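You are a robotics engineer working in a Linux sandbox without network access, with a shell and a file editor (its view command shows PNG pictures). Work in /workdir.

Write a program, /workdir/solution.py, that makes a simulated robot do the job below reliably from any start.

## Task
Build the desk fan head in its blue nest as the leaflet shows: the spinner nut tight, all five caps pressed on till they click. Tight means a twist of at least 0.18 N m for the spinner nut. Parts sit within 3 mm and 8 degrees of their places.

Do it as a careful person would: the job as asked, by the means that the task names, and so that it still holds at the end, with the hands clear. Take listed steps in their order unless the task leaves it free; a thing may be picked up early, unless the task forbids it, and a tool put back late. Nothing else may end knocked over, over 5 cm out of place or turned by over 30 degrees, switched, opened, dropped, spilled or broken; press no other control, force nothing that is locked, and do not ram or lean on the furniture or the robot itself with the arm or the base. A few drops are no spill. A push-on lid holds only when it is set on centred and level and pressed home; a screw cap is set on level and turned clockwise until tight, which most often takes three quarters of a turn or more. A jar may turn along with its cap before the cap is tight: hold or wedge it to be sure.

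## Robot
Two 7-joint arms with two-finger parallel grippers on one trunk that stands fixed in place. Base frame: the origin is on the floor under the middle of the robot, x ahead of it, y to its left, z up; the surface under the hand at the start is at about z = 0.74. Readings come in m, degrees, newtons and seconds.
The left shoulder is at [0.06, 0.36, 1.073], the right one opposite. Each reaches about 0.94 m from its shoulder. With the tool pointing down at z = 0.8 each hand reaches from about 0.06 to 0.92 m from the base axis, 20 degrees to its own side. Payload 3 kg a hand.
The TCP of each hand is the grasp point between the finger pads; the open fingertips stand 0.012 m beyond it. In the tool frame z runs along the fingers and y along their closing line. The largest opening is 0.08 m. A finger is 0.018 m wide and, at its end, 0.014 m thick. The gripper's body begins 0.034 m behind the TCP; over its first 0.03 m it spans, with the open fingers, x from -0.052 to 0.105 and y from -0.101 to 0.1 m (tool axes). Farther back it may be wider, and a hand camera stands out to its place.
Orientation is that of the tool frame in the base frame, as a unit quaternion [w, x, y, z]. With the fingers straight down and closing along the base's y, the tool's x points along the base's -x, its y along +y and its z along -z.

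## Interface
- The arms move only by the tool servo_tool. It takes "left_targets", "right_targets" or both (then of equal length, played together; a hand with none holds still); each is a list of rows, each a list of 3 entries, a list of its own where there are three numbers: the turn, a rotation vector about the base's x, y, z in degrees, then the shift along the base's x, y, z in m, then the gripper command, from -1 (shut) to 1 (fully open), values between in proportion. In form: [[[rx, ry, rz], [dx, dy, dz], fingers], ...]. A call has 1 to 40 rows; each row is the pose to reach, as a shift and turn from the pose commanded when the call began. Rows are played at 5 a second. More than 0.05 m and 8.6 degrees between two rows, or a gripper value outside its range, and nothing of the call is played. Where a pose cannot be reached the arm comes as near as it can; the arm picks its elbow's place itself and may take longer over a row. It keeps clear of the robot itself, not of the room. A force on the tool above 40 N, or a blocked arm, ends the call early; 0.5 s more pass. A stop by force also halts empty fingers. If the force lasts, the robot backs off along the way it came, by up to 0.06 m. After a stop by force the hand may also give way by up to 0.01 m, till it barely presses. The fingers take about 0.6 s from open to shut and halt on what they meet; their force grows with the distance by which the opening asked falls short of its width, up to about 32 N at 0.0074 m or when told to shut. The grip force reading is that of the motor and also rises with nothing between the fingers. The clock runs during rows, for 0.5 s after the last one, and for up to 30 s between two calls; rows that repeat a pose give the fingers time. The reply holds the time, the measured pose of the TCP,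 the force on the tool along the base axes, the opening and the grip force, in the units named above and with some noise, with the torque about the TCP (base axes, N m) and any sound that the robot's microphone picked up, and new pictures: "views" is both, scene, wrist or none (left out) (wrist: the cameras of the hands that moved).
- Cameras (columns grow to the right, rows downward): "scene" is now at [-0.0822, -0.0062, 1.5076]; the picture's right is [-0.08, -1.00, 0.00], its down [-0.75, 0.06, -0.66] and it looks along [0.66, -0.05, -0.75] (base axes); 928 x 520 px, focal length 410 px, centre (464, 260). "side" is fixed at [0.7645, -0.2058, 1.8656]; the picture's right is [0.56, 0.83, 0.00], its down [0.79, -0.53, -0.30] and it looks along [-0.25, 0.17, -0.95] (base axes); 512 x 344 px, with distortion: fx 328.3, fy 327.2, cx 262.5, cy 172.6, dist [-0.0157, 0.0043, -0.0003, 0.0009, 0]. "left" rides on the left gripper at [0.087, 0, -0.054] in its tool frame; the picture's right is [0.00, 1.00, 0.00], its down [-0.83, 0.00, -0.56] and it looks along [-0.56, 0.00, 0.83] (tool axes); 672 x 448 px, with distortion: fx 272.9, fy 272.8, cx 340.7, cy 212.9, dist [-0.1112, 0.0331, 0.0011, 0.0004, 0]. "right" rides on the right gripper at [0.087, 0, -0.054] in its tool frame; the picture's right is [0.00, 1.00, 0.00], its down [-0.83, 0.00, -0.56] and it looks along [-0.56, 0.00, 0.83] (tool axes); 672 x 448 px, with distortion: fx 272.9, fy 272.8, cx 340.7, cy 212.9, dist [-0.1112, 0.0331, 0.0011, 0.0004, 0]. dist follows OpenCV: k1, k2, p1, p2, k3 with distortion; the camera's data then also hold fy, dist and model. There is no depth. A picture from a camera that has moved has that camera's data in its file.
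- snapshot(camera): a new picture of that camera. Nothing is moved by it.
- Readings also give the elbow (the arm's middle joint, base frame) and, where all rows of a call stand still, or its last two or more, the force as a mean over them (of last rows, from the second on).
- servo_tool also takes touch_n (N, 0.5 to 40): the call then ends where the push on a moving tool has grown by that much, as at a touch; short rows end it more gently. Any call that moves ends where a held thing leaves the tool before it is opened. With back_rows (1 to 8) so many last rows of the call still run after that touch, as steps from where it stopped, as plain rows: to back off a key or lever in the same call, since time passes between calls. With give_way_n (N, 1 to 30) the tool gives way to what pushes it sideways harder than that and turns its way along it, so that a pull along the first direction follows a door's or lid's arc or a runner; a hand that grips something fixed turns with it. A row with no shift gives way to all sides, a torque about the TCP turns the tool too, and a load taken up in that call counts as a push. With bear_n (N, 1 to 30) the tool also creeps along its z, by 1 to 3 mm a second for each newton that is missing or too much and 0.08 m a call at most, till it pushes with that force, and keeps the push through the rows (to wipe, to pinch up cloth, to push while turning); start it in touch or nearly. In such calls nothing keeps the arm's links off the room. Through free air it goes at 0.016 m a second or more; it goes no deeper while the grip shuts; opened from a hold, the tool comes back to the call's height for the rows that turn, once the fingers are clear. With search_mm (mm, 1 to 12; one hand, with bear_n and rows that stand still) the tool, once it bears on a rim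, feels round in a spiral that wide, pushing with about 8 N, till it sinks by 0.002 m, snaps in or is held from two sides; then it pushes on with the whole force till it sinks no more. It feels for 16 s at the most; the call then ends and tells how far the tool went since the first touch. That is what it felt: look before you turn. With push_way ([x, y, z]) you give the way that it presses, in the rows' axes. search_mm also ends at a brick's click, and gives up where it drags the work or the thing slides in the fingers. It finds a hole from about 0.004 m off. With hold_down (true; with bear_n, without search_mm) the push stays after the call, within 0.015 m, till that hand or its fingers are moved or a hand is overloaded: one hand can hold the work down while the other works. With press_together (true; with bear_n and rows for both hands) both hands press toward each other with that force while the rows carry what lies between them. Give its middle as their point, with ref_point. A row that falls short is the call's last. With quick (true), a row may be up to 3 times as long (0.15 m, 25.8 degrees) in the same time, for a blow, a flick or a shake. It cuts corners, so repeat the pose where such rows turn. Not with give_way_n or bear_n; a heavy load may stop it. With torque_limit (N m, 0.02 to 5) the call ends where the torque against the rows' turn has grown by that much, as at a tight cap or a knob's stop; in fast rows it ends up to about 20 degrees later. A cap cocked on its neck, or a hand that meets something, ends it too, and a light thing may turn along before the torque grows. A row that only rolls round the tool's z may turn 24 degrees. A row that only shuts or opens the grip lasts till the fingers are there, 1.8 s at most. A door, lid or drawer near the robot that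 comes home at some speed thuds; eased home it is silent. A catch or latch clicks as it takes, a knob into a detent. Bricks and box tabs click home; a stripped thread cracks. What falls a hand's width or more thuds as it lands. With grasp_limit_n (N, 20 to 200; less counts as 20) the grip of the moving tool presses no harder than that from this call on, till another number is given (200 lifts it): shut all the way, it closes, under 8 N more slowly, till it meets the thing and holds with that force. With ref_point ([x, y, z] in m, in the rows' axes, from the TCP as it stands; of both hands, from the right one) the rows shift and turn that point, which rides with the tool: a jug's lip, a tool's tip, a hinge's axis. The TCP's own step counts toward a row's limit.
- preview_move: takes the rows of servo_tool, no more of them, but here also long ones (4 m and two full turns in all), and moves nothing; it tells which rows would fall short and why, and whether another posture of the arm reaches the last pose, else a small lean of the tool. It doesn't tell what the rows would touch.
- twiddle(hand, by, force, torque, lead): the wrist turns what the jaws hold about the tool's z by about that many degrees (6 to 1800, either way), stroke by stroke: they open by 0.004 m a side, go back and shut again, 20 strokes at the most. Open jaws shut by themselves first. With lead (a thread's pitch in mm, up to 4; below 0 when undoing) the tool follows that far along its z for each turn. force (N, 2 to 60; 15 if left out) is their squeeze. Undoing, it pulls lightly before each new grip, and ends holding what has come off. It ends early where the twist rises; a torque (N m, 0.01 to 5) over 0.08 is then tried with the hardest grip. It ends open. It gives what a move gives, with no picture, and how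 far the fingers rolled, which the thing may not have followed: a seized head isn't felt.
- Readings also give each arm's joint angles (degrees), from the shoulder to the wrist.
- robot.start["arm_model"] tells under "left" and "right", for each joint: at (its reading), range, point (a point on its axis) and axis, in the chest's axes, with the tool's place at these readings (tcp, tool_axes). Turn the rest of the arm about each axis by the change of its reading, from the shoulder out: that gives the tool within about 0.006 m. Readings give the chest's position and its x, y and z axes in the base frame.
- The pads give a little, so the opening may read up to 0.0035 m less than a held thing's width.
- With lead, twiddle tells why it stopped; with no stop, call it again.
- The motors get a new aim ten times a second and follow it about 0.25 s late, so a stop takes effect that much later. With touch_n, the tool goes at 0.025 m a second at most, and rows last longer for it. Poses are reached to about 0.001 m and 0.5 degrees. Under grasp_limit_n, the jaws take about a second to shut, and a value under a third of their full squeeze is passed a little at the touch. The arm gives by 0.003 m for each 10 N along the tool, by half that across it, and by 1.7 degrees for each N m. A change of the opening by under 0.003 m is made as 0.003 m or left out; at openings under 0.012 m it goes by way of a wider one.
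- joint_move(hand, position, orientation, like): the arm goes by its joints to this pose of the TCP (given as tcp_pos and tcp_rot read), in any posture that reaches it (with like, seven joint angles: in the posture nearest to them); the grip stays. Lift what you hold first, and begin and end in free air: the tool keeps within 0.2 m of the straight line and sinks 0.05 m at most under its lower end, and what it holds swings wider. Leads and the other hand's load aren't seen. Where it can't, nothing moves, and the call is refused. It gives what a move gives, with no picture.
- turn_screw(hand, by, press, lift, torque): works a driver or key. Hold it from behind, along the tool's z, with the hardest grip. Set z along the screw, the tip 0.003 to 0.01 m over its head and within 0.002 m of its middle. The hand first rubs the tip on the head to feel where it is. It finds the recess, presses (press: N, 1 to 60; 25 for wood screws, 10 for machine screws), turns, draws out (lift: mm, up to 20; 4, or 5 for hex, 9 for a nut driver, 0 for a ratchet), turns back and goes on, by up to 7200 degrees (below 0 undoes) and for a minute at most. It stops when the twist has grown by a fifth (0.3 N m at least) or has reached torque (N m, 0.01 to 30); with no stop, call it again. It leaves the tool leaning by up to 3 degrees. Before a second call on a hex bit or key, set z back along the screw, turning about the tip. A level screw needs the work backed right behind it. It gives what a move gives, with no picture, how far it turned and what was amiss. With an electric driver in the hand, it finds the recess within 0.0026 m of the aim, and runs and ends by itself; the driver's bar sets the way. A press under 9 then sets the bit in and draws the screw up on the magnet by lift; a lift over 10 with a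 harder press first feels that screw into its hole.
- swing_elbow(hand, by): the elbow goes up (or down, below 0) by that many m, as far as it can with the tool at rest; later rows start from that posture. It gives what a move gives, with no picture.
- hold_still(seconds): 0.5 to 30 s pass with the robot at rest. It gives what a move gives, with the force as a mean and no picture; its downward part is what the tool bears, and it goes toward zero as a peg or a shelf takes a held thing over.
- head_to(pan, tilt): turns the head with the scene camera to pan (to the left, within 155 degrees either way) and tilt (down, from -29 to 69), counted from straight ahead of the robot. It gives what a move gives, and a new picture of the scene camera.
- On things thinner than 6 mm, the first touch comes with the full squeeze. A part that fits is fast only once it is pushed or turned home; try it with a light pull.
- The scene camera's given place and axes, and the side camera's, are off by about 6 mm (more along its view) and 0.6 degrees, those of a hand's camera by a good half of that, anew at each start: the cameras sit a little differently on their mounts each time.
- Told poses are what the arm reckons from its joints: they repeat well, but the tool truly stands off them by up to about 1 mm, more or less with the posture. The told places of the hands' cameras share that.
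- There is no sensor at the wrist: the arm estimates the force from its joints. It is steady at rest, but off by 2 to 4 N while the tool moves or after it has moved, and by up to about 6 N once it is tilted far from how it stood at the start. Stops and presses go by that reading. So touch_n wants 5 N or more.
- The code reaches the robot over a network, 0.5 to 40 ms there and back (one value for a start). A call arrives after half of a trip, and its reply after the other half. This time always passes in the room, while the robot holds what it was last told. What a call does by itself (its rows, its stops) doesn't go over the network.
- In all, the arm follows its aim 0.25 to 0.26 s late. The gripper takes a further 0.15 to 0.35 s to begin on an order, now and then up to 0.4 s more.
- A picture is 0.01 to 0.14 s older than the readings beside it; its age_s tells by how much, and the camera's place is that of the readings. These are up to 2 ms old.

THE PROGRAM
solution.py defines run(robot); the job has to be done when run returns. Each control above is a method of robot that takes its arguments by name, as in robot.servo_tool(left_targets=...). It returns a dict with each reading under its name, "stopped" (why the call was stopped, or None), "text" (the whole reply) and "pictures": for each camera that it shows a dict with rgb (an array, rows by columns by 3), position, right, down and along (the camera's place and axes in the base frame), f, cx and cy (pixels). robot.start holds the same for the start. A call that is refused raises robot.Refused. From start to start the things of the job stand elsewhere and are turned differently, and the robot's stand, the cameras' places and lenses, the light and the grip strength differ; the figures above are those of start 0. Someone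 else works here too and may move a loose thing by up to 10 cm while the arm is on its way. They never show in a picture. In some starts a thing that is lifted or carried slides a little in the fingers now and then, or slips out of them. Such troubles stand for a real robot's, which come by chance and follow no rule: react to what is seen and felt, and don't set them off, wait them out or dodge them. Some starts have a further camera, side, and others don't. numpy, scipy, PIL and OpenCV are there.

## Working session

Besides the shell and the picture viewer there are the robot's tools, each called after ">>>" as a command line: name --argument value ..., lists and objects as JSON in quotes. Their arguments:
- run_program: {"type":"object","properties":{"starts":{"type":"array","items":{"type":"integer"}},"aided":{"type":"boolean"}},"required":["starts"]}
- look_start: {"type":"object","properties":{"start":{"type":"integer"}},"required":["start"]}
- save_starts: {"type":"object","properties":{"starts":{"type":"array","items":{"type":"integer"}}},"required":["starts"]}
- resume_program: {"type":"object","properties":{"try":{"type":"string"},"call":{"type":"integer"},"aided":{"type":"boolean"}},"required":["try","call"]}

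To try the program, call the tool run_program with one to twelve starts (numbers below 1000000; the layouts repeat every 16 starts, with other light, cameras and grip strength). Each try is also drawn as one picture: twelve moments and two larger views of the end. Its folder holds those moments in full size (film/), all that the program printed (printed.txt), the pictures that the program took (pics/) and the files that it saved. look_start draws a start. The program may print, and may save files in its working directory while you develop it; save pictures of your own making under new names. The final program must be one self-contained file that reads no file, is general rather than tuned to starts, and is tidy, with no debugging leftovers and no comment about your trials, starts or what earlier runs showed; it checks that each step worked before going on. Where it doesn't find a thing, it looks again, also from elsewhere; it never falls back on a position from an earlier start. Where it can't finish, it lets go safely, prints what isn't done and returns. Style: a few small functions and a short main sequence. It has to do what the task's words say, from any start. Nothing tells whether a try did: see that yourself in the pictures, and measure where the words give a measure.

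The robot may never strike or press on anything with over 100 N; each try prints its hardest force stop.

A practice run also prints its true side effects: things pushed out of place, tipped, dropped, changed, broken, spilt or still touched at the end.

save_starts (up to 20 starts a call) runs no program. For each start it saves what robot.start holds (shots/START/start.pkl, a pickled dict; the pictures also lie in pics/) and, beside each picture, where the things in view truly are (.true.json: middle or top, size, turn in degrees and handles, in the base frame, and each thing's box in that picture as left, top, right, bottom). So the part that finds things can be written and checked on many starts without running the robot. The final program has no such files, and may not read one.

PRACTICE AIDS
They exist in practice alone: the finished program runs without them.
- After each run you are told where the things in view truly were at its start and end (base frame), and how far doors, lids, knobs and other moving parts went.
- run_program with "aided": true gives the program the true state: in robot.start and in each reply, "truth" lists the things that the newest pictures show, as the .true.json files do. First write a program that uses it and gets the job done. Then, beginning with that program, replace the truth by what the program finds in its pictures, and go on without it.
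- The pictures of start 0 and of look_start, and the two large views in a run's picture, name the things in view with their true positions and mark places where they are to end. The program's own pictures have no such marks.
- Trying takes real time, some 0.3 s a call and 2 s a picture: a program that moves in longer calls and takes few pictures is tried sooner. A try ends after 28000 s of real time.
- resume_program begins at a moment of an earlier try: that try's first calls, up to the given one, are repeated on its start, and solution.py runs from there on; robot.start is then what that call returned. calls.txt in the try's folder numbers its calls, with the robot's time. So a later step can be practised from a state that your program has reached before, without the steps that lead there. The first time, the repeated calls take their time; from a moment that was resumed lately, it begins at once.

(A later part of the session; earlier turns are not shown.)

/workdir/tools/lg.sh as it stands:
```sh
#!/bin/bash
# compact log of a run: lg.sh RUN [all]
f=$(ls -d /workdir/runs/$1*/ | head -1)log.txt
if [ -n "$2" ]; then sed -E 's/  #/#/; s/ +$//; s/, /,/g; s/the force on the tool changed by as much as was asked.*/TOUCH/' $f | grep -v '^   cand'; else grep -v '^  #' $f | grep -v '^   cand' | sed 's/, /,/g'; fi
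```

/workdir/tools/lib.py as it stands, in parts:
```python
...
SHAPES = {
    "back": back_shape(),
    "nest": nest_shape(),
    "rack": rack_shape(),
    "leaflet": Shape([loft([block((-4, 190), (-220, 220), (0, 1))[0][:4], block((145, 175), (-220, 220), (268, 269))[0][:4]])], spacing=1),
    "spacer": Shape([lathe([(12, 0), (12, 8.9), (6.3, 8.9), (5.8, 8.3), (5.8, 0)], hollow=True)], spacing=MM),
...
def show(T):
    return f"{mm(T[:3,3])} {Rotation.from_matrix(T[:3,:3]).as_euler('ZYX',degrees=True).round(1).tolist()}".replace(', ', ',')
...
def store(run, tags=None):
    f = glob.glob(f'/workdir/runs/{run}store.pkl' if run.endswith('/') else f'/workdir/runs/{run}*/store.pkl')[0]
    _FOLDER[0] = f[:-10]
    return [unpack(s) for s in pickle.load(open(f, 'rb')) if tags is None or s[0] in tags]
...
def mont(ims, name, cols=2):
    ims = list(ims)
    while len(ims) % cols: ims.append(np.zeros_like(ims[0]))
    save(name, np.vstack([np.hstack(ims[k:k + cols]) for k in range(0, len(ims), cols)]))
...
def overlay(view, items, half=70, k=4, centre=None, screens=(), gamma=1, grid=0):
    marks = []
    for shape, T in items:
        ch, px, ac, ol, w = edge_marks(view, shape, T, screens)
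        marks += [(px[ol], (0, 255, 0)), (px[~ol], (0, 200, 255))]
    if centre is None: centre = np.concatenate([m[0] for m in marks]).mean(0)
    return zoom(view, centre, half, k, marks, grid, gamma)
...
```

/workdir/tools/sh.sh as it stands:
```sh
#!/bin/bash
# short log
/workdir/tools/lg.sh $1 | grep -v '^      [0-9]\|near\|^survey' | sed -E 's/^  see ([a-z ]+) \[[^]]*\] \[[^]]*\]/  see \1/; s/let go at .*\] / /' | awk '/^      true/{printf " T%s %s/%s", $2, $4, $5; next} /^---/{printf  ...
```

>>> run_program --starts '[88,89,90,91,92,93,94,95,96,97,98,99]' --aided true

```text
start 88: the program ran to its end; ended at 2050 s after 1147 calls; force stops 0; side effects: none; picture: runs/063_start88/film.png
truly, at the start (base frame, m): spacer ring middle [0.443, -0.329, 0.744], turned 170.0 degrees; impeller hub middle [0.515, -0.556, 0.746], turned 169.0 degrees; fan blade middle [0.495, 0.29, 0.756], turned -16.0 degrees; fan blade middle [0.483, 0.416, 0.748], turned -54.0 degrees; fan blade middle [0.618, 0.346, 0.748], turned -147.0 degrees; fan blade middle [0.632, 0.296, 0.748], turned -7.0 degrees; fan blade middle [0.465, -0.13, 0.748], turned -15.0 degrees; fan blade middle [0.472, 0.065, 0.769], turned 0.0 degrees; clamp disc middle [0.625, -0.225, 0.744], turned 150.0 degrees; rim ring middle [0.662, 0.138, 0.755], turned 20.0 degrees; wire front guard middle [0.686, -0.399, 0.759], turned -174.0 degrees; spinner nut middle [0.779, -0.22, 0.748], turned 177.0 degrees; stud cap middle [0.45, -0.054, 0.747], turned 45.0 degrees; stud cap middle [0.477, -0.286, 0.747], turned -114.0 degrees; stud cap middle [0.526, 0.14, 0.747], turned -129.0 degrees; stud cap middle [0.513, -0.341, 0.747], turned 17.0 degrees
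truly, at the end (base frame, m): spacer ring middle [0.605, -0.069, 0.802], turned 34.0 degrees; impeller hub middle [0.605, -0.07, 0.813], turned -153.0 degrees; fan blade middle [0.602, -0.113, 0.826], turned -93.0 degrees; fan blade middle [0.643, -0.05, 0.826], turned 27.0 degrees; fan blade middle [0.607, -0.027, 0.826], turned 87.0 degrees; fan blade middle [0.567, -0.09, 0.826], turned -153.0 degrees; fan blade middle [0.569, -0.046, 0.826], turned 147.0 degrees; fan blade middle [0.641, -0.094, 0.826], turned -33.0 degrees; clamp disc middle [0.605, -0.07, 0.837], turned -76.0 degrees; rim ring middle [0.605, -0.071, 0.829], turned -1.0 degrees; wire front guard middle [0.606, -0.07, 0.863], turned -1.0 degrees; spinner nut middle [0.605, -0.07, 0.85], turned -121.0 degrees; stud cap middle [0.668, -0.135, 0.855], turned 160.0 degrees; stud cap middle [0.542, -0.005, 0.855], turned -172.0 degrees; stud cap middle [0.67, -0.007, 0.855], turned -100.0 degrees; stud cap middle [0.54, -0.133, 0.855], turned 50.0 degrees
the nut has slipped out of the fingers
the fan head is built

start 89: the program ran to its end; ended at 3012 s after 1706 calls; force stops 0; side effects: none; picture: runs/063_start89/film.png
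truly, at the start (base frame, m): spacer ring middle [0.583, -0.256, 0.744], turned 87.0 degrees; impeller hub middle [0.548, -0.319, 0.746], turned -20.0 degrees; fan blade middle [0.537, 0.507, 0.748], turned -112.0 degrees; fan blade middle [0.521, 0.315, 0.769], turned 0.0 degrees; fan blade middle [0.462, 0.223, 0.749], turned -94.0 degrees; fan blade middle [0.799, 0.092, 0.748], turned -128.0 degrees; fan blade middle [0.573, 0.161, 0.751], turned -133.0 degrees; fan blade middle [0.497, -0.026, 0.748], turned -3.0 degrees; clamp disc middle [0.735, -0.487, 0.744], turned 7.0 degrees; rim ring middle [0.729, 0.32, 0.755], turned -111.0 degrees; wire front guard middle [0.716, -0.296, 0.759], turned -78.0 degrees; spinner nut middle [0.679, 0.126, 0.748], turned -130.0 degrees; stud cap middle [0.515, -0.088, 0.747], turned 74.0 degrees; stud cap middle [0.568, -0.188, 0.747], turned -15.0 degrees; stud cap middle [0.58, -0.141, 0.747], turned 73.0 degrees; stud cap middle [0.474, -0.415, 0.747], turned -73.0 degrees
truly, at the end (base frame, m): spacer ring middle [0.655, -0.02, 0.802], turned 94.0 degrees; impeller hub middle [0.655, -0.02, 0.813], turned -90.0 degrees; fan blade middle [0.655, -0.063, 0.826], turned -90.0 degrees; fan blade middle [0.692, -0.041, 0.826], turned -30.0 degrees; fan blade middle [0.617, 0.002, 0.826], turned 150.0 degrees; fan blade middle [0.692, 0.002, 0.826], turned 30.0 degrees; fan blade middle [0.618, -0.042, 0.826], turned -150.0 degrees; fan blade middle [0.655, 0.023, 0.826], turned 90.0 degrees; clamp disc middle [0.655, -0.02, 0.837], turned 162.0 degrees; rim ring middle [0.655, -0.021, 0.829], turned -89.0 degrees; wire front guard middle [0.655, -0.021, 0.863], turned -89.0 degrees; spinner nut middle [0.655,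 -0.02, 0.85], turned 175.0 degrees; stud cap middle [0.72, -0.084, 0.855], turned 1.0 degrees; stud cap middle [0.59, 0.043, 0.855], turned -104.0 degrees; stud cap middle [0.592, -0.085, 0.855], turned 41.0 degrees; centre cap middle [0.655, -0.021, 0.882], turned -34.0 degrees
the spacer has slipped out of the fingers
the blade has slipped out of the fingers
the fingers did not get hold of the blade
the stud cap has gone past its seat
the guard is not where it was
the stud cap has slipped out of the fingers
the guard is not where it was
the stud cap has slipped out of the fingers
the guard is not where it was
the guard is not where it was
the fan head is built

start 90: the program ran to its end; ended at 1982 s after 1139 calls; force stops 0; side effects: none; picture: runs/063_start90/film.png
truly, at the start (base frame, m): spacer ring middle [0.793, -0.048, 0.744], turned -33.0 degrees; impeller hub middle [0.738, -0.511, 0.746], turned -85.0 degrees; fan blade middle [0.522, 0.315, 0.769], turned 0.0 degrees; fan blade middle [0.644, 0.063, 0.748], turned -17.0 degrees; fan blade middle [0.521, 0.215, 0.769], turned 0.0 degrees; fan blade middle [0.613, 0.356, 0.748], turned -62.0 degrees; fan blade middle [0.504, 0.385, 0.748], turned -3.0 degrees; fan blade middle [0.522, 0.065, 0.769], turned 0.0 degrees; clamp disc middle [0.553, -0.406, 0.744], turned -170.0 degrees; rim ring middle [0.728, 0.207, 0.755], turned -87.0 degrees; wire front guard middle [0.724, -0.345, 0.759], turned -83.0 degrees; spinner nut middle [0.478, -0.515, 0.748], turned 171.0 degrees; stud cap middle [0.598, 0.214, 0.747], turned 106.0 degrees; stud cap middle [0.506, -0.337, 0.747], turned 94.0 degrees; stud cap middle [0.758, 0.044, 0.747], turned -140.0 degrees; stud cap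 middle [0.568, -0.491, 0.747], turned -168.0 degrees
truly, at the end (base frame, m): spacer ring middle [0.655, -0.07, 0.802], turned -31.0 degrees; impeller hub middle [0.655, -0.07, 0.813], turned -28.0 degrees; fan blade middle [0.657, -0.113, 0.826], turned -88.0 degrees; fan blade middle [0.653, -0.027, 0.826], turned 92.0 degrees; fan blade middle [0.617, -0.05, 0.826], turned 152.0 degrees; fan blade middle [0.619, -0.093, 0.826], turned -148.0 degrees; fan blade middle [0.693, -0.09, 0.826], turned -28.0 degrees; fan blade middle [0.692, -0.047, 0.826], turned 32.0 degrees; clamp disc middle [0.655, -0.07, 0.837], turned -23.0 degrees; rim ring middle [0.655, -0.07, 0.829], turned -90.0 degrees; wire front guard middle [0.655, -0.07, 0.863], turned -90.0 degrees; spinner nut middle [0.655, -0.07, 0.85], turned 90.0 degrees; stud cap middle [0.592, -0.134, 0.855], turned 92.0 degrees; stud cap middle [0.72, -0.134, 0.855], turned 65.0 degrees; stud cap middle [0.591, -0.007, 0.855], turned -64.0 degrees; stud cap middle [0.719, -0.006, 0.855], turned 88.0 degrees
the fingers did not get hold of the blade
the blade cannot be set in as it is held
the disc is not where it was
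the fan head is built

start 91: the program ran to its end; ended at 1981 s after 1142 calls; force stops 0; side effects: none; picture: runs/063_start91/film.png
truly, at the start (base frame, m): spacer ring middle [0.447, -0.516, 0.744], turned -80.0 degrees; impeller hub middle [0.439, -0.321, 0.746], turned 50.0 degrees; fan blade middle [0.421, 0.265, 0.769], turned 0.0 degrees; fan blade middle [0.421, 0.215, 0.769], turned 0.0 degrees; fan blade middle [0.497, 0.239, 0.748], turned -96.0 degrees; fan blade middle [0.399, 0.4, 0.748], turned 76.0 degrees; fan blade middle [0.446, 0.085, 0.756], turned 154.0 degrees; fan blade middle [0.61, 0.316, 0.748], turned 136.0 degrees; clamp disc middle [0.422, -0.591, 0.744], turned -110.0 degrees; rim ring middle [0.639, 0.138, 0.755], turned -85.0 degrees; wire front guard middle [0.652, -0.419, 0.759], turned 114.0 degrees; spinner nut middle [0.444, -0.429, 0.748], turned 123.0 degrees; stud cap middle [0.708, -0.19, 0.747], turned -176.0 degrees; stud cap middle [0.383, -0.077, 0.747], turned -70.0 degrees; stud cap middle [0.495, -0.422, 0.747], turned -38.0 degrees; stud cap middle [0.445, -0.122, 0.747], turned 141.0 degrees
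truly, at the end (base frame, m): spacer ring middle [0.555, -0.12, 0.802], turned -81.0 degrees; impeller hub middle [0.555, -0.12, 0.813], turned -38.0 degrees; fan blade middle [0.589, -0.147, 0.826], turned -39.0 degrees; fan blade middle [0.561, -0.077, 0.826], turned 82.0 degrees; fan blade middle [0.515, -0.136, 0.826], turned -158.0 degrees; fan blade middle [0.595, -0.104, 0.826], turned 22.0 degrees; fan blade middle [0.549, -0.163, 0.826], turned -98.0 degrees; fan blade middle [0.521, -0.093, 0.826], turned 142.0 degrees; clamp disc middle [0.555, -0.12, 0.837], turned -18.0 degrees; rim ring middle [0.556, -0.12, 0.829], turned -90.0 degrees; wire front guard middle [0.555, -0.12, 0.863], turned -90.0 degrees; spinner nut middle [0.555, -0.12, 0.85], turned 72.0 degrees; stud cap middle [0.619, -0.056, 0.855], turned 94.0 degrees; stud cap middle [0.619, -0.184, 0.855], turned -65.0 degrees; stud cap middle [0.491, -0.184, 0.855], turned 8.0 degrees; stud cap middle [0.491, -0.056, 0.855], turned -99.0 degrees
the disc has slipped out of the fingers
the fan head is built

start 92: the program ran to its end; ended at 2228 s after 1270 calls; force stops 1, the hardest at 40 N; side effects: none; picture: runs/063_start92/film.png
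truly, at the start (base frame, m): spacer ring middle [0.846, -0.241, 0.744], turned 132.0 degrees; impeller hub middle [0.903, -0.139, 0.746], turned -74.0 degrees; fan blade middle [0.646, 0.444, 0.748], turned -5.0 degrees; fan blade middle [0.743, 0.378, 0.748], turned -95.0 degrees; fan blade middle [0.621, 0.215, 0.769], turned 0.0 degrees; fan blade middle [0.715, 0.246, 0.748], turned 70.0 degrees; fan blade middle [0.721, 0.077, 0.748], turned 64.0 degrees; fan blade middle [0.654, 0.077, 0.756], turned 107.0 degrees; clamp disc middle [0.749, -0.558, 0.744], turned 20.0 degrees; rim ring middle [0.868, 0.19, 0.755], turned -174.0 degrees; wire front guard middle [0.843, -0.381, 0.759], turned 6.0 degrees; spinner nut middle [0.627, -0.523, 0.748], turned -71.0 degrees; stud cap middle [0.61, -0.162, 0.747], turned -94.0 degrees; stud cap middle [0.747, 0.149, 0.747], turned 64.0 degrees; stud cap middle [0.697, -0.341, 0.747], turned -70.0 degrees; stud cap middle [0.638, -0.004, 0.747], turned 134.0 degrees
truly, at the end (base frame, m): spacer ring middle [0.755, -0.07, 0.802], turned -92.0 degrees; impeller hub middle [0.755, -0.07, 0.813], turned 150.0 degrees; fan blade middle [0.755, -0.027, 0.826], turned 90.0 degrees; fan blade middle [0.792, -0.092, 0.826], turned -30.0 degrees; fan blade middle [0.717, -0.049, 0.826], turned 150.0 degrees; fan blade middle [0.792, -0.049, 0.826], turned 30.0 degrees; fan blade middle [0.717, -0.091, 0.826], turned -152.0 degrees; fan blade middle [0.755, -0.114, 0.826], turned -91.0 degrees; clamp disc middle [0.755, -0.07, 0.837], turned -164.0 degrees; rim ring middle [0.754, -0.07, 0.829], turned -179.0 degrees; wire front guard middle [0.755, -0.07, 0.863], turned -89.0 degrees; spinner nut middle [0.755, -0.07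, 0.85], turned 148.0 degrees; stud cap middle [0.691, -0.135, 0.855], turned -52.0 degrees; stud cap middle [0.818, -0.006, 0.855], turned 60.0 degrees; stud cap middle [0.69, -0.007, 0.855], turned -38.0 degrees; stud cap middle [0.819, -0.134, 0.855], turned 149.0 degrees
the fingers did not get hold of the blade
the fingers did not get hold of the blade
the fan head is built

start 93: the program ran to its end; ended at 1837 s after 1041 calls; force stops 1, the hardest at 40 N; side effects: none; picture: runs/063_start93/film.png
truly, at the start (base frame, m): spacer ring middle [0.587, -0.021, 0.744], turned 34.0 degrees; impeller hub middle [0.5, -0.322, 0.746], turned 65.0 degrees; fan blade middle [0.584, 0.05, 0.748], turned 84.0 degrees; fan blade middle [0.679, 0.225, 0.748], turned 56.0 degrees; fan blade middle [0.521, 0.065, 0.769], turned 0.0 degrees; fan blade middle [0.521, 0.015, 0.769], turned 0.0 degrees; fan blade middle [0.521, -0.035, 0.769], turned 0.0 degrees; fan blade middle [0.501, -0.221, 0.748], turned -150.0 degrees; clamp disc middle [0.583, -0.545, 0.744], turned 79.0 degrees; rim ring middle [0.753, 0.012, 0.755], turned 127.0 degrees; wire front guard middle [0.757, -0.486, 0.759], turned 124.0 degrees; spinner nut middle [0.456, -0.094, 0.748], turned -68.0 degrees; stud cap middle [0.451, 0.053, 0.747], turned -33.0 degrees; stud cap middle [0.712, -0.337, 0.747], turned -116.0 degrees; stud cap middle [0.444, -0.014, 0.747], turned 60.0 degrees; stud cap middle [0.525, -0.154, 0.747], turned -64.0 degrees
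truly, at the end (base frame, m): spacer ring middle [0.655, -0.22, 0.802], turned 44.0 degrees; impeller hub middle [0.655, -0.22, 0.813], turned 27.0 degrees; fan blade middle [0.616, -0.239, 0.826], turned -153.0 degrees; fan blade middle [0.691, -0.243, 0.826], turned -33.0 degrees; fan blade middle [0.653, -0.263, 0.826], turned -93.0 degrees; fan blade middle [0.619, -0.196, 0.826], turned 147.0 degrees; fan blade middle [0.694, -0.2, 0.826], turned 27.0 degrees; fan blade middle [0.657, -0.176, 0.826], turned 87.0 degrees; clamp disc middle [0.655, -0.22, 0.837], turned 74.0 degrees; rim ring middle [0.655, -0.22, 0.829], turned 90.0 degrees; wire front guard middle [0.655, -0.219, 0.863], turned -90.0 degrees; spinner nut middle [0.655, -0.22, 0.85], turned 56.0 degrees; stud cap middle [0.591, -0.284, 0.855], turned -2.0 degrees; stud cap middle [0.719, -0.284, 0.855], turned -86.0 degrees; stud cap middle [0.591, -0.156, 0.855], turned -135.0 degrees; stud cap middle [0.719, -0.156, 0.855], turned 26.0 degrees
the fingers did not get hold of the blade
the fan head is built

start 94: the program ran to its end; ended at 2936 s after 1635 calls; force stops 0; side effects: none; picture: runs/063_start94/film.png
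truly, at the start (base frame, m): spacer ring middle [0.672, -0.229, 0.744], turned 151.0 degrees; impeller hub middle [0.686, -0.385, 0.746], turned -167.0 degrees; fan blade middle [0.728, 0.358, 0.748], turned -141.0 degrees; fan blade middle [0.67, 0.267, 0.752], turned -143.0 degrees; fan blade middle [0.564, 0.304, 0.755], turned -63.0 degrees; fan blade middle [0.621, 0.165, 0.769], turned 0.0 degrees; fan blade middle [0.608, -0.12, 0.748], turned 134.0 degrees; fan blade middle [0.61, 0.048, 0.76], turned 86.0 degrees; clamp disc middle [0.714, -0.515, 0.744], turned -49.0 degrees; rim ring middle [0.865, 0.164, 0.755], turned -127.0 degrees; wire front guard middle [0.854, -0.336, 0.759], turned -1.0 degrees; spinner nut middle [0.598, -0.327, 0.748], turned 118.0 degrees; stud cap middle [0.685, 0.13, 0.747], turned 127.0 degrees; stud cap middle [0.73, -0.196, 0.747], turned -46.0 degrees; stud cap middle [0.638, -0.177, 0.747], turned 138.0 degrees; stud cap middle [0.712, 0.096, 0.747], turned -178.0 degrees
truly, at the end (base frame, m): spacer ring middle [0.755, -0.069, 0.802], turned 41.0 degrees; impeller hub middle [0.755, -0.07, 0.813], turned 29.0 degrees; fan blade middle [0.755, -0.026, 0.826], turned 89.0 degrees; fan blade middle [0.717, -0.091, 0.826], turned -151.0 degrees; fan blade middle [0.792, -0.091, 0.826], turned -30.0 degrees; fan blade middle [0.717, -0.047, 0.826], turned 150.0 degrees; fan blade middle [0.754, -0.113, 0.826], turned -91.0 degrees; fan blade middle [0.792, -0.048, 0.826], turned 29.0 degrees; clamp disc middle [0.754, -0.07, 0.837], turned 127.0 degrees; rim ring middle [0.755, -0.07, 0.829], turned -180.0 degrees; wire front guard middle [0.755, -0.069, 0.863], turned 0.0 degrees; spinner nut middle [0.755,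 -0.07, 0.85], turned 98.0 degrees; stud cap middle [0.691, -0.006, 0.855], turned 95.0 degrees; stud cap middle [0.819, -0.134, 0.855], turned 170.0 degrees; stud cap middle [0.691, -0.134, 0.855], turned 153.0 degrees; stud cap middle [0.819, -0.006, 0.855], turned -112.0 degrees
the spacer is not where it was
the fingers did not get hold of the blade
the ring has gone past its seat
the ring does not go in
the spot for the ring is not free
the spot for the ring is not free
the spot for the ring is not free
the spot for the ring is not free
the spot for the ring is not free
the spot for the ring is not free
the spot for the ring is not free
the spot for the ring is not free
the spot for the ring is not free
the spot for the ring is not free
the ring has slipped out of the fingers
the centre cap has slipped out of the fingers
the centre cap is not where it was put
the fan head is built

start 95: the program ran to its end; ended at 2197 s after 1263 calls; force stops 0; side effects: none; picture: runs/063_start95/film.png
truly, at the start (base frame, m): spacer ring middle [0.566, -0.015, 0.744], turned -170.0 degrees; impeller hub middle [0.767, -0.184, 0.746], turned -137.0 degrees; fan blade middle [0.397, 0.125, 0.747], turned 107.0 degrees; fan blade middle [0.57, 0.1, 0.748], turned 65.0 degrees; fan blade middle [0.564, 0.31, 0.748], turned 30.0 degrees; fan blade middle [0.46, 0.318, 0.748], turned -109.0 degrees; fan blade middle [0.424, -0.064, 0.748], turned -88.0 degrees; fan blade middle [0.696, -0.007, 0.748], turned -28.0 degrees; clamp disc middle [0.454, -0.432, 0.744], turned 9.0 degrees; rim ring middle [0.724, 0.119, 0.755], turned 89.0 degrees; wire front guard middle [0.697, -0.516, 0.759], turned 64.0 degrees; spinner nut middle [0.456, -0.151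, 0.748], turned -146.0 degrees; stud cap middle [0.742, -0.328, 0.747], turned 39.0 degrees; stud cap middle [0.77, -0.286, 0.747], turned 17.0 degrees; stud cap middle [0.692, -0.35, 0.747], turned -7.0 degrees; stud cap middle [0.409, -0.345, 0.747], turned 24.0 degrees
truly, at the end (base frame, m): spacer ring middle [0.605, -0.17, 0.802], turned -138.0 degrees; impeller hub middle [0.605, -0.17, 0.813], turned 92.0 degrees; fan blade middle [0.567, -0.149, 0.826], turned 152.0 degrees; fan blade middle [0.603, -0.127, 0.826], turned 92.0 degrees; fan blade middle [0.643, -0.19, 0.826], turned -28.0 degrees; fan blade middle [0.607, -0.213, 0.826], turned -88.0 degrees; fan blade middle [0.568, -0.193, 0.826], turned -148.0 degrees; fan blade middle [0.641, -0.147, 0.826], turned 32.0 degrees; clamp disc middle [0.605, -0.17, 0.837], turned 111.0 degrees; rim ring middle [0.605, -0.17, 0.829], turned 91.0 degrees; wire front guard middle [0.605, -0.17, 0.863], turned -89.0 degrees; spinner nut middle [0.605, -0.17, 0.85], turned -20.0 degrees; stud cap middle [0.542, -0.235, 0.855], turned 115.0 degrees; stud cap middle [0.54, -0.107, 0.855], turned -26.0 degrees; stud cap middle [0.67, -0.233, 0.855], turned 158.0 degrees; stud cap middle [0.668, -0.105, 0.855], turned 129.0 degrees
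the blade is not on its seat
the fan head is built

start 96: the program ran to its end; ended at 2166 s after 1225 calls; force stops 1, the hardest at 40 N; side effects: none; picture: runs/063_start96/film.png
truly, at the start (base frame, m): spacer ring middle [0.434, -0.072, 0.744], turned -28.0 degrees; impeller hub middle [0.46, -0.312, 0.746], turned 11.0 degrees; fan blade middle [0.483, 0.357, 0.752], turned -51.0 degrees; fan blade middle [0.471, 0.265, 0.769], turned 0.0 degrees; fan blade middle [0.471, 0.215, 0.769], turned 0.0 degrees; fan blade middle [0.471, 0.165, 0.769], turned 0.0 degrees; fan blade middle [0.471, 0.115, 0.769], turned 0.0 degrees; fan blade middle [0.512, -0.211, 0.748], turned 132.0 degrees; clamp disc middle [0.484, -0.549, 0.744], turned -75.0 degrees; rim ring middle [0.705, 0.139, 0.755], turned -102.0 degrees; wire front guard middle [0.685, -0.282, 0.759], turned 89.0 degrees; spinner nut middle [0.468, -0.382, 0.748], turned -65.0 degrees; stud cap middle [0.548, 0.099, 0.747], turned -74.0 degrees; stud cap middle [0.404, -0.192, 0.747], turned 44.0 degrees; stud cap middle [0.484, -0.1, 0.747], turned 122.0 degrees; stud cap middle [0.56, -0.311, 0.747], turned 62.0 degrees
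truly, at the end (base frame, m): spacer ring middle [0.604, -0.07, 0.802], turned -136.0 degrees; impeller hub middle [0.605, -0.07, 0.813], turned -92.0 degrees; fan blade middle [0.603, -0.113, 0.826], turned -92.0 degrees; fan blade middle [0.641, -0.092, 0.826], turned -32.0 degrees; fan blade middle [0.607, -0.026, 0.826], turned 88.0 degrees; fan blade middle [0.643, -0.049, 0.826], turned 28.0 degrees; fan blade middle [0.567, -0.09, 0.826], turned -152.0 degrees; fan blade middle [0.568, -0.047, 0.826], turned 147.0 degrees; clamp disc middle [0.605, -0.069, 0.837], turned 158.0 degrees; rim ring middle [0.605, -0.07, 0.829], turned 180.0 degrees; wire front guard middle [0.605, -0.069, 0.863], turned 180.0 degrees; spinner nut middle [0.605, -0.07, 0.85], turned 83.0 degrees; stud cap middle [0.669, -0.006, 0.855], turned -179.0 degrees; stud cap middle [0.541, -0.006, 0.855], turned 29.0 degrees; stud cap middle [0.669, -0.134, 0.855], turned -118.0 degrees; stud cap middle [0.541, -0.134, 0.855], turned -177.0 degrees
the blade has gone past its seat
the fingers did not get hold of the blade
the fingers did not get hold of the blade
the nut is not where it was
the fan head is built

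start 97: the program ran to its end; ended at 2464 s after 1400 calls; force stops 0; side effects: none; picture: runs/063_start97/film.png
truly, at the start (base frame, m): spacer ring middle [0.635, -0.235, 0.744], turned 126.0 degrees; impeller hub middle [0.752, -0.407, 0.746], turned 137.0 degrees; fan blade middle [0.621, 0.215, 0.769], turned 0.0 degrees; fan blade middle [0.715, 0.306, 0.748], turned -159.0 degrees; fan blade middle [0.546, -0.054, 0.746], turned 115.0 degrees; fan blade middle [0.685, 0.11, 0.748], turned -69.0 degrees; fan blade middle [0.705, 0.213, 0.748], turned 178.0 degrees; fan blade middle [0.745, -0.039, 0.748], turned -66.0 degrees; clamp disc middle [0.815, -0.603, 0.744], turned 159.0 degrees; rim ring middle [0.86, 0.105, 0.755], turned -93.0 degrees; wire front guard middle [0.909, -0.371, 0.759], turned -94.0 degrees; spinner nut middle [0.654, -0.66, 0.748], turned -158.0 degrees; stud cap middle [0.64, -0.15, 0.747], turned -42.0 degrees; stud cap middle [0.887, -0.171, 0.747], turned -71.0 degrees; stud cap middle [0.587, -0.178, 0.747], turned -46.0 degrees; stud cap middle [0.581, -0.363, 0.747], turned -15.0 degrees
truly, at the end (base frame, m): spacer ring middle [0.756, -0.17, 0.802], turned 111.0 degrees; impeller hub middle [0.755, -0.17, 0.813], turned 90.0 degrees; fan blade middle [0.792, -0.148, 0.826], turned 30.0 degrees; fan blade middle [0.717, -0.148, 0.826], turned 150.0 degrees; fan blade middle [0.718, -0.192, 0.826], turned -150.0 degrees; fan blade middle [0.754, -0.127, 0.826], turned 91.0 degrees; fan blade middle [0.755, -0.213, 0.826], turned -90.0 degrees; fan blade middle [0.793, -0.192, 0.826], turned -30.0 degrees; clamp disc middle [0.755, -0.17, 0.837], turned -98.0 degrees; rim ring middle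 [0.755, -0.17, 0.829], turned -89.0 degrees; wire front guard middle [0.755, -0.17, 0.863], turned -89.0 degrees; spinner nut middle [0.755, -0.17, 0.85], turned 16.0 degrees; stud cap middle [0.818, -0.105, 0.855], turned -149.0 degrees; stud cap middle [0.692, -0.235, 0.855], turned -86.0 degrees; stud cap middle [0.82, -0.233, 0.855], turned 119.0 degrees; stud cap middle [0.69, -0.107, 0.855], turned -56.0 degrees
the blade cannot be set in as it is held
the blade cannot be set in as it is held
the fan head is built

start 98: the program ran to its end; ended at 1733 s after 988 calls; force stops 0; side effects: none; picture: runs/063_start98/film.png
truly, at the start (base frame, m): spacer ring middle [0.556, -0.15, 0.744], turned -115.0 degrees; impeller hub middle [0.597, -0.374, 0.746], turned 89.0 degrees; fan blade middle [0.626, 0.227, 0.752], turned -164.0 degrees; fan blade middle [0.571, 0.165, 0.769], turned 0.0 degrees; fan blade middle [0.532, 0.312, 0.748], turned -102.0 degrees; fan blade middle [0.646, 0.167, 0.748], turned 71.0 degrees; fan blade middle [0.563, -0.318, 0.748], turned 180.0 degrees; fan blade middle [0.571, -0.035, 0.769], turned 0.0 degrees; clamp disc middle [0.735, -0.545, 0.744], turned 107.0 degrees; rim ring middle [0.781, 0.077, 0.755], turned 93.0 degrees; wire front guard middle [0.784, -0.376, 0.759], turned 92.0 degrees; spinner nut middle [0.507, -0.006, 0.748], turned -59.0 degrees; stud cap middle [0.636, -0.303, 0.747], turned 43.0 degrees; stud cap middle [0.523, -0.197, 0.747], turned -140.0 degrees; stud cap middle [0.56, -0.455, 0.747], turned -122.0 degrees; stud cap middle [0.574, -0.105, 0.747], turned 33.0 degrees
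truly, at the end (base frame, m): spacer ring middle [0.705, -0.17, 0.802], turned 62.0 degrees; impeller hub middle [0.705, -0.17, 0.813], turned 30.0 degrees; fan blade middle [0.667, -0.192, 0.826], turned -150.0 degrees; fan blade middle [0.667, -0.149, 0.826], turned 150.0 degrees; fan blade middle [0.742, -0.192, 0.826], turned -30.0 degrees; fan blade middle [0.705, -0.127, 0.826], turned 90.0 degrees; fan blade middle [0.705, -0.214, 0.826], turned -90.0 degrees; fan blade middle [0.742, -0.149, 0.826], turned 30.0 degrees; clamp disc middle [0.705, -0.17, 0.837], turned 101.0 degrees; rim ring middle [0.704, -0.17, 0.829], turned -90.0 degrees; wire front guard middle [0.705, -0.17, 0.863], turned -180.0 degrees; spinner nut middle [0.705, -0.17, 0.85], turned -22.0 degrees; stud cap middle [0.641, -0.234, 0.855], turned 44.0 degrees; stud cap middle [0.769, -0.234, 0.855], turned -22.0 degrees; stud cap middle [0.641, -0.107, 0.855], turned 29.0 degrees; stud cap middle [0.769, -0.106, 0.855], turned 124.0 degrees
the fan head is built

start 99: the program ran to its end; ended at 1988 s after 1129 calls; force stops 0; side effects: none; picture: runs/063_start99/film.png
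truly, at the start (base frame, m): spacer ring middle [0.444, -0.475, 0.744], turned 142.0 degrees; impeller hub middle [0.469, -0.392, 0.746], turned -30.0 degrees; fan blade middle [0.453, 0.27, 0.75], turned -144.0 degrees; fan blade middle [0.419, -0.062, 0.748], turned 109.0 degrees; fan blade middle [0.471, 0.115, 0.769], turned 0.0 degrees; fan blade middle [0.471, 0.065, 0.769], turned 0.0 degrees; fan blade middle [0.657, 0.252, 0.748], turned 58.0 degrees; fan blade middle [0.468, -0.22, 0.748], turned -95.0 degrees; clamp disc middle [0.512, -0.538, 0.744], turned -172.0 degrees; rim ring middle [0.697, 0.04, 0.755], turned 170.0 degrees; wire front guard middle [0.714, -0.394, 0.759], turned -101.0 degrees; spinner nut middle [0.565, -0.402, 0.748], turned 70.0 degrees; stud cap middle [0.53, 0.088, 0.747], turned -50.0 degrees; stud cap middle [0.586, -0.336, 0.747], turned 172.0 degrees; stud cap middle [0.762, -0.194, 0.747], turned 175.0 degrees; stud cap middle [0.456, -0.525, 0.747], turned 94.0 degrees
truly, at the end (base frame, m): spacer ring middle [0.605, -0.17, 0.802], turned 146.0 degrees; impeller hub middle [0.605, -0.17, 0.813], turned -30.0 degrees; fan blade middle [0.643, -0.149, 0.826], turned 29.0 degrees; fan blade middle [0.605, -0.213, 0.826], turned -90.0 degrees; fan blade middle [0.643, -0.192, 0.826], turned -30.0 degrees; fan blade middle [0.568, -0.148, 0.826], turned 150.0 degrees; fan blade middle [0.605, -0.127, 0.826], turned 90.0 degrees; fan blade middle [0.568, -0.192, 0.826], turned -150.0 degrees; clamp disc middle [0.605, -0.17, 0.837], turned 24.0 degrees; rim ring middle [0.605, -0.17, 0.829], turned -90.0 degrees; wire front guard middle [0.605, -0.17, 0.863], turned 90.0 degrees; spinner nut middle [0.605, -0.17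, 0.85], turned 177.0 degrees; stud cap middle [0.541, -0.106, 0.855], turned -79.0 degrees; stud cap middle [0.669, -0.234, 0.855], turned 66.0 degrees; stud cap middle [0.541, -0.234, 0.855], turned -121.0 degrees; stud cap middle [0.669, -0.106, 0.855], turned 169.0 degrees
the spot for the blade is not free
the blade has slipped out of the fingers
the stud cap is not where it was
the fan head is built
```

```bash
cd /workdir; tools/sh.sh 063_start94 | sed -n '/TAKE nut/,$p' | grep -v 'spot stud\|tracked' | cut -c1-200 | head -42
```

```text
#858 |TAKE nut right 0.0 setting back lean -0.0
 see nut 0.72 0.8 3 [598.5,-328.2,739.6] [-0.0,-0.0,0.0] T[-0.4,1.2,-0.1] 0/0 | shut 27.4 [26.3,30.8]
 load nut [-0.1,0.0,-0.2] [0.0,-0.1,0.0] 0.68 w 27.4 tcp [0.4,-0.0,17.2] [179.9,-0.2,-179.9] T[-1.6,-0.6,0.6] 0/0
 load nut [0.0,0.0,0.0] [0.0,-0.1,-0.0] 0.55 w 27.4 tcp [0.4,-0.1,17.2] [179.9,-0.2,-179.9] T[-1.7,-0.6,-0.1] 0/0
 base back [-0.2,-0.3,0.1] [-0.1,-0.0,-0.0] 0.72 3 0.0 | sink -1.0 [-0.5,0.4]
 tight 106.7
 seated nut [-0.9,0.2,-0.2] [0.3,-0.4,-0.1] 0.79 T[-1.0,-0.3,-0.3] 0/0
#901 |TAKE ring left 0.0 setting back lean -0.0
 see ring 0.79 0.8 3 [865.4,164.5,740.9] [-36.7,-0.0,0.0] T[0.0,-0.6,-1.0] 0/0 | shut 3.6 [1.5,6.0]
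 load ring [-0.1,0.1,-0.8] [0.1,0.2,-0.0] 0.8 w 3.6 tcp [71.6,40.9,32.3] [-60.2,-0.2,-179.8] T[0.3,-0.4,-0.9] 0/0
 load ring [1.1,-1.1,-1.6] [0.3,-0.4,0.2] 0.75 w 3.6 tcp [71.0,41.7,33.4] [-60.5,-0.2,179.8] T[-0.1,-0.0,-1.0] 1/1
 base back [-0.3,1.7,0.8] [1.0,-0.0,-0.0] 0.77 3 0.0 | sink 33.8 [-0.8,-0.4]
FAILED the ring has gone past its seat |PUT lean -0.2 | short 1.7 T[0.1,-0.4,-0.7] 0/0
 lies [808.1,244.4,740.6] [-26.7,-0.0,0.0] 1.0 1.0
#986 |TAKE ring left 0.1 setting back lean -0.0
 see ring 0.78 0.79 3 [808.0,244.1,740.8] [-26.7,-0.0,0.0] T[0.0,-0.1,-0.9] 0/0 | shut 2.4 [1.5,6.0]
 load ring [-0.0,2.5,-0.8] [-1.7,-0.1,-0.0] 0.79 w 2.4 tcp [82.0,8.7,32.0] [-82.6,0.2,179.9] T[0.4,0.1,-0.1] 0/0
 load ring [0.3,0.0,-0.5] [-0.1,-0.5,0.0] 0.75 w 2.4 tcp [82.0,8.9,31.8] [-82.5,0.2,179.5] T[0.7,0.1,-1.0] 1/1
 base back [-0.2,-0.0,0.3] [0.5,-0.0,0.0] 0.68 3 0.0 | sink 33.4 [0.2,-0.2]
 searched 31.5 [1.6,1.5]
FAILED the ring does not go in |PUT lean 0.2 | short 10.0
FAILED the spot for the ring is not free |PUT lean 0.2 | short 10.0
FAILED the spot for the ring is not free |PUT lean 0.2 | short 10.1
FAILED the spot for the ring is not free |PUT lean 0.2 | short 10.0
FAILED the spot for the ring is not free |PUT lean 0.2 | short 10.1
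FAILED the spot for the ring is not free |PUT lean 0.2 | short 9.9
FAILED the spot for the ring is not free |PUT lean 0.2 | short 10.2
FAILED the spot for the ring is not free |PUT lean 0.2 | short 10.3
FAILED the spot for the ring is not free |PUT lean 0.2 | short 10.0
FAILED the spot for the ring is not free |PUT lean 0.2 | short 10.3
FAILED the spot for the ring is not free |PUT lean 0.2
FAILED the ring has slipped out of the fingers
#1140 |TAKE ring left 0.0 setting back lean -0.0
 see ring 0.8 0.83 3 [824.7,254.1,740.7] [-36.2,-0.0,0.0] T[-0.5,-0.5,-0.8] 0/0 | shut 2.6 [1.5,6.0]
 load ring [-0.1,2.1,-0.5] [-1.3,0.1,0.1] 0.77 w 2.4 tcp [82.0,8.5,31.9] [-82.7,-0.0,180.0] T[-0.5,0.1,-0.9] 0/0
 load ring [0.2,0.0,-0.4] [-0.1,-0.4,-0.1] 0.79 w 2.4 tcp [82.0,8.5,31.8] [-82.6,0.1,179.6] T[0.8,0.1,-1.1] 1/0
 base back [0.3,-0.4,0.0] [-1.5,-0.0,0.0] 0.78 3 0.0 | sink -1.5 [-0.2,0.0]
 seated ring [0.1,0.0,-0.2] [0.0,0.2,-0.1] 0.83 T[0.7,-0.4,-0.9] 0/0
#1176 |TAKE guard right 0.4 setting back lean -8.0
 see guard 0.73 0.79 3 [853.9,-336.9,739.8] [-0.6,-0.0,0.0] T[0.1,0.9,0.5] 0/0 | shut 34.8 [33.5,38.0]
 load guard [-0.0,0.1,-0.2] [0.2,-0.3,0.2] 0.66 w 34.8 tcp [0.4,0.0,36.3] [179.9,-8.4,-179.7] T[-0.4,-0.9,1.0] 0/0
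 load guard [0.0,-0.1,-0.1] [-0.0,0.1,-0.1] 0.65 w 34.8 tcp [0.3,0.1,36.4] [179.9,-8.3,-179.8] T[0.3,-0.6,0.5] 0/0
```

```bash
cd /workdir && tools/sh.sh 063_start89 | sed -n '/TAKE ring/,$p' | grep -v 'spot stud\|tracked' | cut -c1-200 | head -80
```

```text
#856 |TAKE ring left 0.0 setting back lean -0.0
 see ring 0.83 0.84 3 [729.9,320.1,739.3] [-21.1,0.0,0.0] T[-0.8,-0.4,0.6] 0/0 | shut 3.6 [1.5,6.0]
 load ring [-0.1,1.8,-0.5] [-1.6,-0.4,0.1] 0.8 w 3.6 tcp [78.1,26.1,31.2] [109.6,-0.1,-179.6] T[-0.5,0.1,0.5] 0/0
 load ring [-0.1,0.2,-0.4] [-0.1,-0.2,0.2] 0.81 w 3.6 tcp [78.3,26.3,31.2] [109.8,0.1,-179.3] T[-0.7,0.7,0.9] 0/0
 base back [0.6,-0.2,-0.2] [1.0,-0.0,0.0] 0.78 3 0.0 | sink -1.3 [-0.2,-0.4]
 seated ring [-0.1,0.2,-0.1] [-0.0,-0.2,0.2] 0.75 T[-0.7,-0.0,0.6] 0/0
#895 |TAKE guard right 0.0 setting back lean 0.0
 see guard 0.4 0.41 3 [716.9,-291.7,740.2] [11.9,-0.0,0.0] T[-1.8,-4.0,0.1] 0/0 | shut 35.0 [33.5,38.0]
 load guard [-1.3,-0.3,-0.5] [-0.2,0.0,0.0] 0.76 w 35.0 tcp [1.5,0.4,36.5] [-165.0,-0.1,179.9] T[-0.3,-0.0,0.1] 0/0
 load guard [-0.0,0.0,-0.0] [0.0,0.0,-0.0] 0.76 w 35.0 tcp [1.4,0.4,36.5] [-165.0,-0.0,179.9] T[-0.5,-0.8,-0.2] 0/0
 base back [0.4,-0.1,-1.2] [-0.0,0.0,-0.0] 0.65 3 0.0 | sink 1.8 [-0.1,0.5]
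 seated guard [-0.1,0.2,2.2] [0.1,-0.1,-0.0] 0.79 T[-0.1,-0.0,0.2] 0/0
#933 |TAKE stud cap right 0.6 setting guard lean -0.0
 see stud cap 0.88 0.9 3 [569.1,-187.4,739.6] [0.0,0.0,-0.0] T[-1.1,-0.5,0.4] 0/0 | shut 13.1 [11.5,16.0]
 load stud cap [0.4,0.0,-0.0] [0.0,-0.2,0.0] 0.9 w 13.1 tcp [-0.3,-0.0,14.6] [-179.9,-0.1,-179.8] T[-1.8,0.1,0.9] 0/0
 load stud cap [-0.1,0.0,0.1] [0.0,-0.2,0.0] 0.84 w 13.1 tcp [-0.1,-0.1,14.5] [-179.9,-0.2,-179.8] T[-0.0,0.2,0.5] 0/0
 base guard [-0.8,0.6,1.4] [0.1,-0.0,-0.0] 0.78 3 0.5 | sink -0.6 [-0.0,0.2]
 seated stud cap [-0.2,-0.1,1.3] [0.1,-0.1,-0.1] 0.92 T[-0.4,-0.1,1.2] 0/0 | click True 132.5
 seated stud cap [-0.6,-0.2,0.8] [0.0,-0.3,0.1] 0.91 T[0.0,0.1,-0.3] 0/0
#982 |TAKE stud cap right 0.6 setting guard lean 8.0
 see stud cap 0.85 0.92 3 [515.7,-88.0,740.4] [-1.3,-0.5,0.1] T[-0.6,-0.0,-0.4] 0/1 | shut 13.3 [11.5,16.0]
 load stud cap [0.7,0.0,-0.3] [0.0,-0.0,0.0] 0.83 w 13.3 tcp [-0.2,-0.0,16.1] [-179.8,7.8,-179.9] T[-1.2,0.2,0.3] 0/1
 load stud cap [0.4,0.0,-0.1] [0.0,-0.3,0.0] 0.86 w 13.3 tcp [-0.6,-0.0,16.2] [-179.8,7.5,-179.9] T[-0.9,-0.5,0.7] 1/0
 base guard [0.5,-0.9,-0.2] [0.1,-0.0,0.0] 0.63 3 0.2 | sink -0.2 [0.2,0.0]
 seated stud cap [0.5,-0.3,0.8] [-0.1,0.3,0.3] 0.89 T[-1.1,-0.6,1.8] 0/0 | click True 133.4
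 seated stud cap [0.1,-0.8,-0.2] [-0.0,0.3,0.4] 0.92 T[-0.7,-0.0,0.8] 0/1
#1031 |TAKE stud cap right 0.8 setting guard lean -8.0
 see stud cap 0.87 0.91 3 [475.0,-414.9,739.8] [-0.0,-0.0,0.0] T[-1.0,-0.0,0.2] 0/0 | shut 12.9 [11.5,16.0]
 load stud cap [0.6,0.1,-0.4] [-0.0,-0.7,0.0] 0.9 w 12.9 tcp [-0.7,-0.1,16.0] [-179.9,-8.7,179.9] T[-1.4,0.1,0.9] 0/1
 load stud cap [-0.1,-0.0,0.3] [0.0,0.6,-0.0] 0.84 w 12.7 tcp [-0.8,-0.0,15.7] [-179.9,-8.1,179.9] T[-1.1,-0.3,0.5] 1/1
 base guard [-0.1,0.8,0.4] [-0.4,-0.0,-0.0] 0.78 3 0.4 | sink 3.7 [-0.2,0.4]
FAILED the stud cap has gone past its seat |PUT lean -8.1 | short 0.6 T[-0.5,-0.6,0.3] 0/0
 lies [601.5,-271.4,739.7] [0.1,0.0,0.1] 1.0 1.0
#1114 |TAKE stud cap right 0.6 setting guard lean 8.0
 see stud cap 0.89 0.93 3 [601.7,-270.5,739.9] [0.0,-0.0,0.0] T[-0.6,-1.5,0.1] 0/0 | shut 12.9 [11.5,16.0]
 load stud cap [0.8,-0.0,-0.1] [-0.0,-0.6,-0.0] 0.88 w 12.9 tcp [-0.1,0.0,15.9] [179.8,7.3,179.9] T[-0.5,0.6,0.5] 1/1
 load stud cap [-0.1,0.0,-0.0] [-0.0,0.2,-0.0] 0.83 w 12.9 tcp [0.0,0.0,15.9] [179.8,7.5,179.9] T[-0.6,0.2,0.6] 1/0
 base guard [0.4,-0.0,-0.4] [0.1,-0.0,-0.0] 0.4 3 0.5
FAILED the guard is not where it was |PUT lean 7.5 | short 0.4 T[1.0,1.3,0.3] 0/0
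 lies [722.0,-258.7,739.7] [-179.9,0.0,-0.2] 1.0 1.0
#1187 |TAKE stud cap right 0.7 setting guard lean 8.0
 see stud cap 0.81 0.9 3 [722.2,-259.8,740.3] [0.0,-0.0,0.0] T[-1.2,-0.2,-0.3] 0/0 | shut 13.3 [11.5,16.0]
FAILED the stud cap has slipped out of the fingers
#1233 |TAKE stud cap right 0.6 setting guard lean 8.0
 see stud cap 0.91 0.92 3 [723.1,-260.5,739.9] [0.0,-0.0,-0.0] T[-1.1,-0.5,0.1] 0/0 | shut 13.3 [11.5,16.0]
 load stud cap [0.8,0.1,0.2] [-0.0,-0.2,0.0] 0.87 w 13.3 tcp [-1.1,-0.1,15.9] [180.0,7.9,179.9] T[-0.7,-0.3,0.7] 0/0
 load stud cap [0.3,0.0,-0.2] [-0.0,-0.2,-0.0] 0.85 w 13.3 tcp [-1.4,-0.1,16.1] [180.0,7.7,179.9] T[-2.4,0.1,0.5] 0/0
 base guard [-0.9,0.3,-0.5] [-0.1,0.0,-0.0] 0.4 3 0.5
FAILED the guard is not where it was |PUT lean 7.7 | short 0.3 T[0.4,1.3,0.3] 0/0
 lies [737.4,-288.7,739.7] [179.9,0.1,-0.2] 1.0 1.0
#1306 |TAKE stud cap right 0.7 setting guard lean 8.0
 see stud cap 0.73 0.94 3 [737.4,-289.6,739.9] [-0.0,-0.0,-0.0] T[-0.3,-0.4,0.1] 0/0 | shut 13.1 [11.5,16.0]
 load stud cap [0.9,0.0,0.1] [0.0,-0.9,-0.0] 0.72 w 13.1 tcp [-0.7,-0.0,15.9] [180.0,6.9,180.0] T[-0.4,-0.5,-0.2] 0/1
FAILED the stud cap has slipped out of the fingers
#1352 |TAKE stud cap right 1.1 setting guard lean 8.0
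 see stud cap 0.89 0.94 3 [654.2,-172.9,746.8] [114.9,88.9,142.7] T[-0.3,-1.4,-0.8] 90/91
#1363 |TAKE stud cap right 2.5 setting guard lean 16.0
 see stud cap 0.83 0.95 3 [581.5,-140.6,739.7] [0.0,-0.0,0.0] T[-1.5,-0.4,0.3] 0/0 | shut 13.3 [11.5,16.0]
 load stud cap [0.4,0.0,0.2] [0.0,0.2,-0.0] 0.86 w 13.3 tcp [-0.5,-0.0,16.3] [-179.9,16.1,180.0] T[-1.7,0.3,0.1] 0/0
 load stud cap [0.0,-0.0,0.1] [0.0,0.1,-0.0] 0.82 w 13.3 tcp [-0.5,-0.0,16.3] [-179.9,16.2,180.0] T[-1.5,0.0,0.2] 0/0
 base guard [0.0,-0.5,0.5] [-0.1,-0.0,0.0] 0.42 3 0.4
FAILED the guard is not where it was |PUT lean 16.2 | short 0.5 T[-0.0,1.4,0.3] 0/0
 lies [647.9,-333.7,739.7] [179.7,-0.1,0.0] 1.0 1.0
#1438 |TAKE stud cap right 0.7 setting guard lean 8.0
 see stud cap 0.88 0.93 3 [648.4,-334.3,740.0] [-0.0,-0.0,-0.0] T[-0.4,-0.7,0.0] 0/0 | shut 12.9 [11.5,16.0]
 load stud cap [0.7,-0.0,0.0] [-0.0,-0.3,-0.0] 0.88 w 12.9 tcp [-1.0,-0.0,16.1] [179.9,7.6,180.0] T[-1.1,0.2,-0.3] 0/0
 load stud cap [0.3,-0.0,-0.2] [-0.0,-0.2,-0.0] 0.84 w 12.9 tcp [-1.3,-0.0,16.3] [179.9,7.5,180.0] T[-1.7,0.2,0.2] 0/0
 base guard [-1.4,0.4,-0.7] [-0.3,0.0,0.0] 0.37 3 0.5
FAILED the guard is not where it was |PUT lean 7.5 | short 0.3 T[0.1,1.0,0.6] 0/0
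 lies [752.2,-288.9,739.4] [-180.0,0.2,-0.3] 1.0 1.0
#1511 |TAKE stud cap right 0.7 setting guard lean 8.0
 see stud cap 0.84 0.93 3 [752.9,-289.8,739.8] [-0.0,-0.0,0.0] T[-0.8,-0.1,0.2] 0/0 | shut 13.1 [11.5,16.0]
 load stud cap [0.7,-0.0,-0.0] [0.0,-0.2,-0.0] 0.87 w 13.1 tcp [-0.6,-0.0,15.8] [180.0,7.5,179.9] T[-1.7,0.6,0.3] 0/0
 load stud cap [0.0,-0.0,-0.1] [-0.0,0.3,-0.0] 0.76 w 13.1 tcp [-0.7,0.0,15.9] [180.0,7.8,179.9] T[-2.0,0.5,0.1] 0/0
 base guard [0.2,0.1,-0.1] [0.0,0.0,0.0] 0.43 3 1.1 | sink 2.9 [0.6,0.8]
 seated stud cap [0.8,1.3,1.3] [0.1,0.0,-0.4] 0.88 T[-1.3,-0.0,1.0] 0/0 | click True 134.2
 seated stud cap [0.6,1.3,0.7] [-0.0,-0.5,-0.8] 0.87 T[-1.5,0.8,-0.4] 0/1
#1559 |TAKE stud cap right 0.6 setting guard lean 8.0
 see stud cap 0.94 0.97 3 [654.4,-172.7,746.3] [-114.3,87.8,-84.5] T[-0.6,-1.5,-0.8] 90/90
#1572 |TAKE stud cap right 3.6 any None lean -48.0
```

```bash
cd /workdir/tools && cat > v1.py <<'E'
from lib import *
S=[s for s in store('063_start94',['base']) if s[1]=='ring']
ims=[]
for s in S[:3]:
    print([v.call for v in s[2]],show(s[3]))
for s in S[:2]:
    for v in s[2]: ims.append(overlay(v,[(SHAPES['back'],s[3])],(336,224),1,(336,224),v.screens))
mont([ims[k] for k in (0,3,1,4,2,5)],'a.png')
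for s in store('063_start94',['base']):
    if s[1] in ('spacer','hub','disc','nut','ring','guard'): print(s[1],show(s[3]))
E
python3 v1.py
```

```text
Traceback (most recent call last):
  File "/workdir/tools/v1.py", line 8, in <module>
    mont([ims[k] for k in (0,3,1,4,2,5)],'a.png')
          ~~~^^^
IndexError: list index out of range
```

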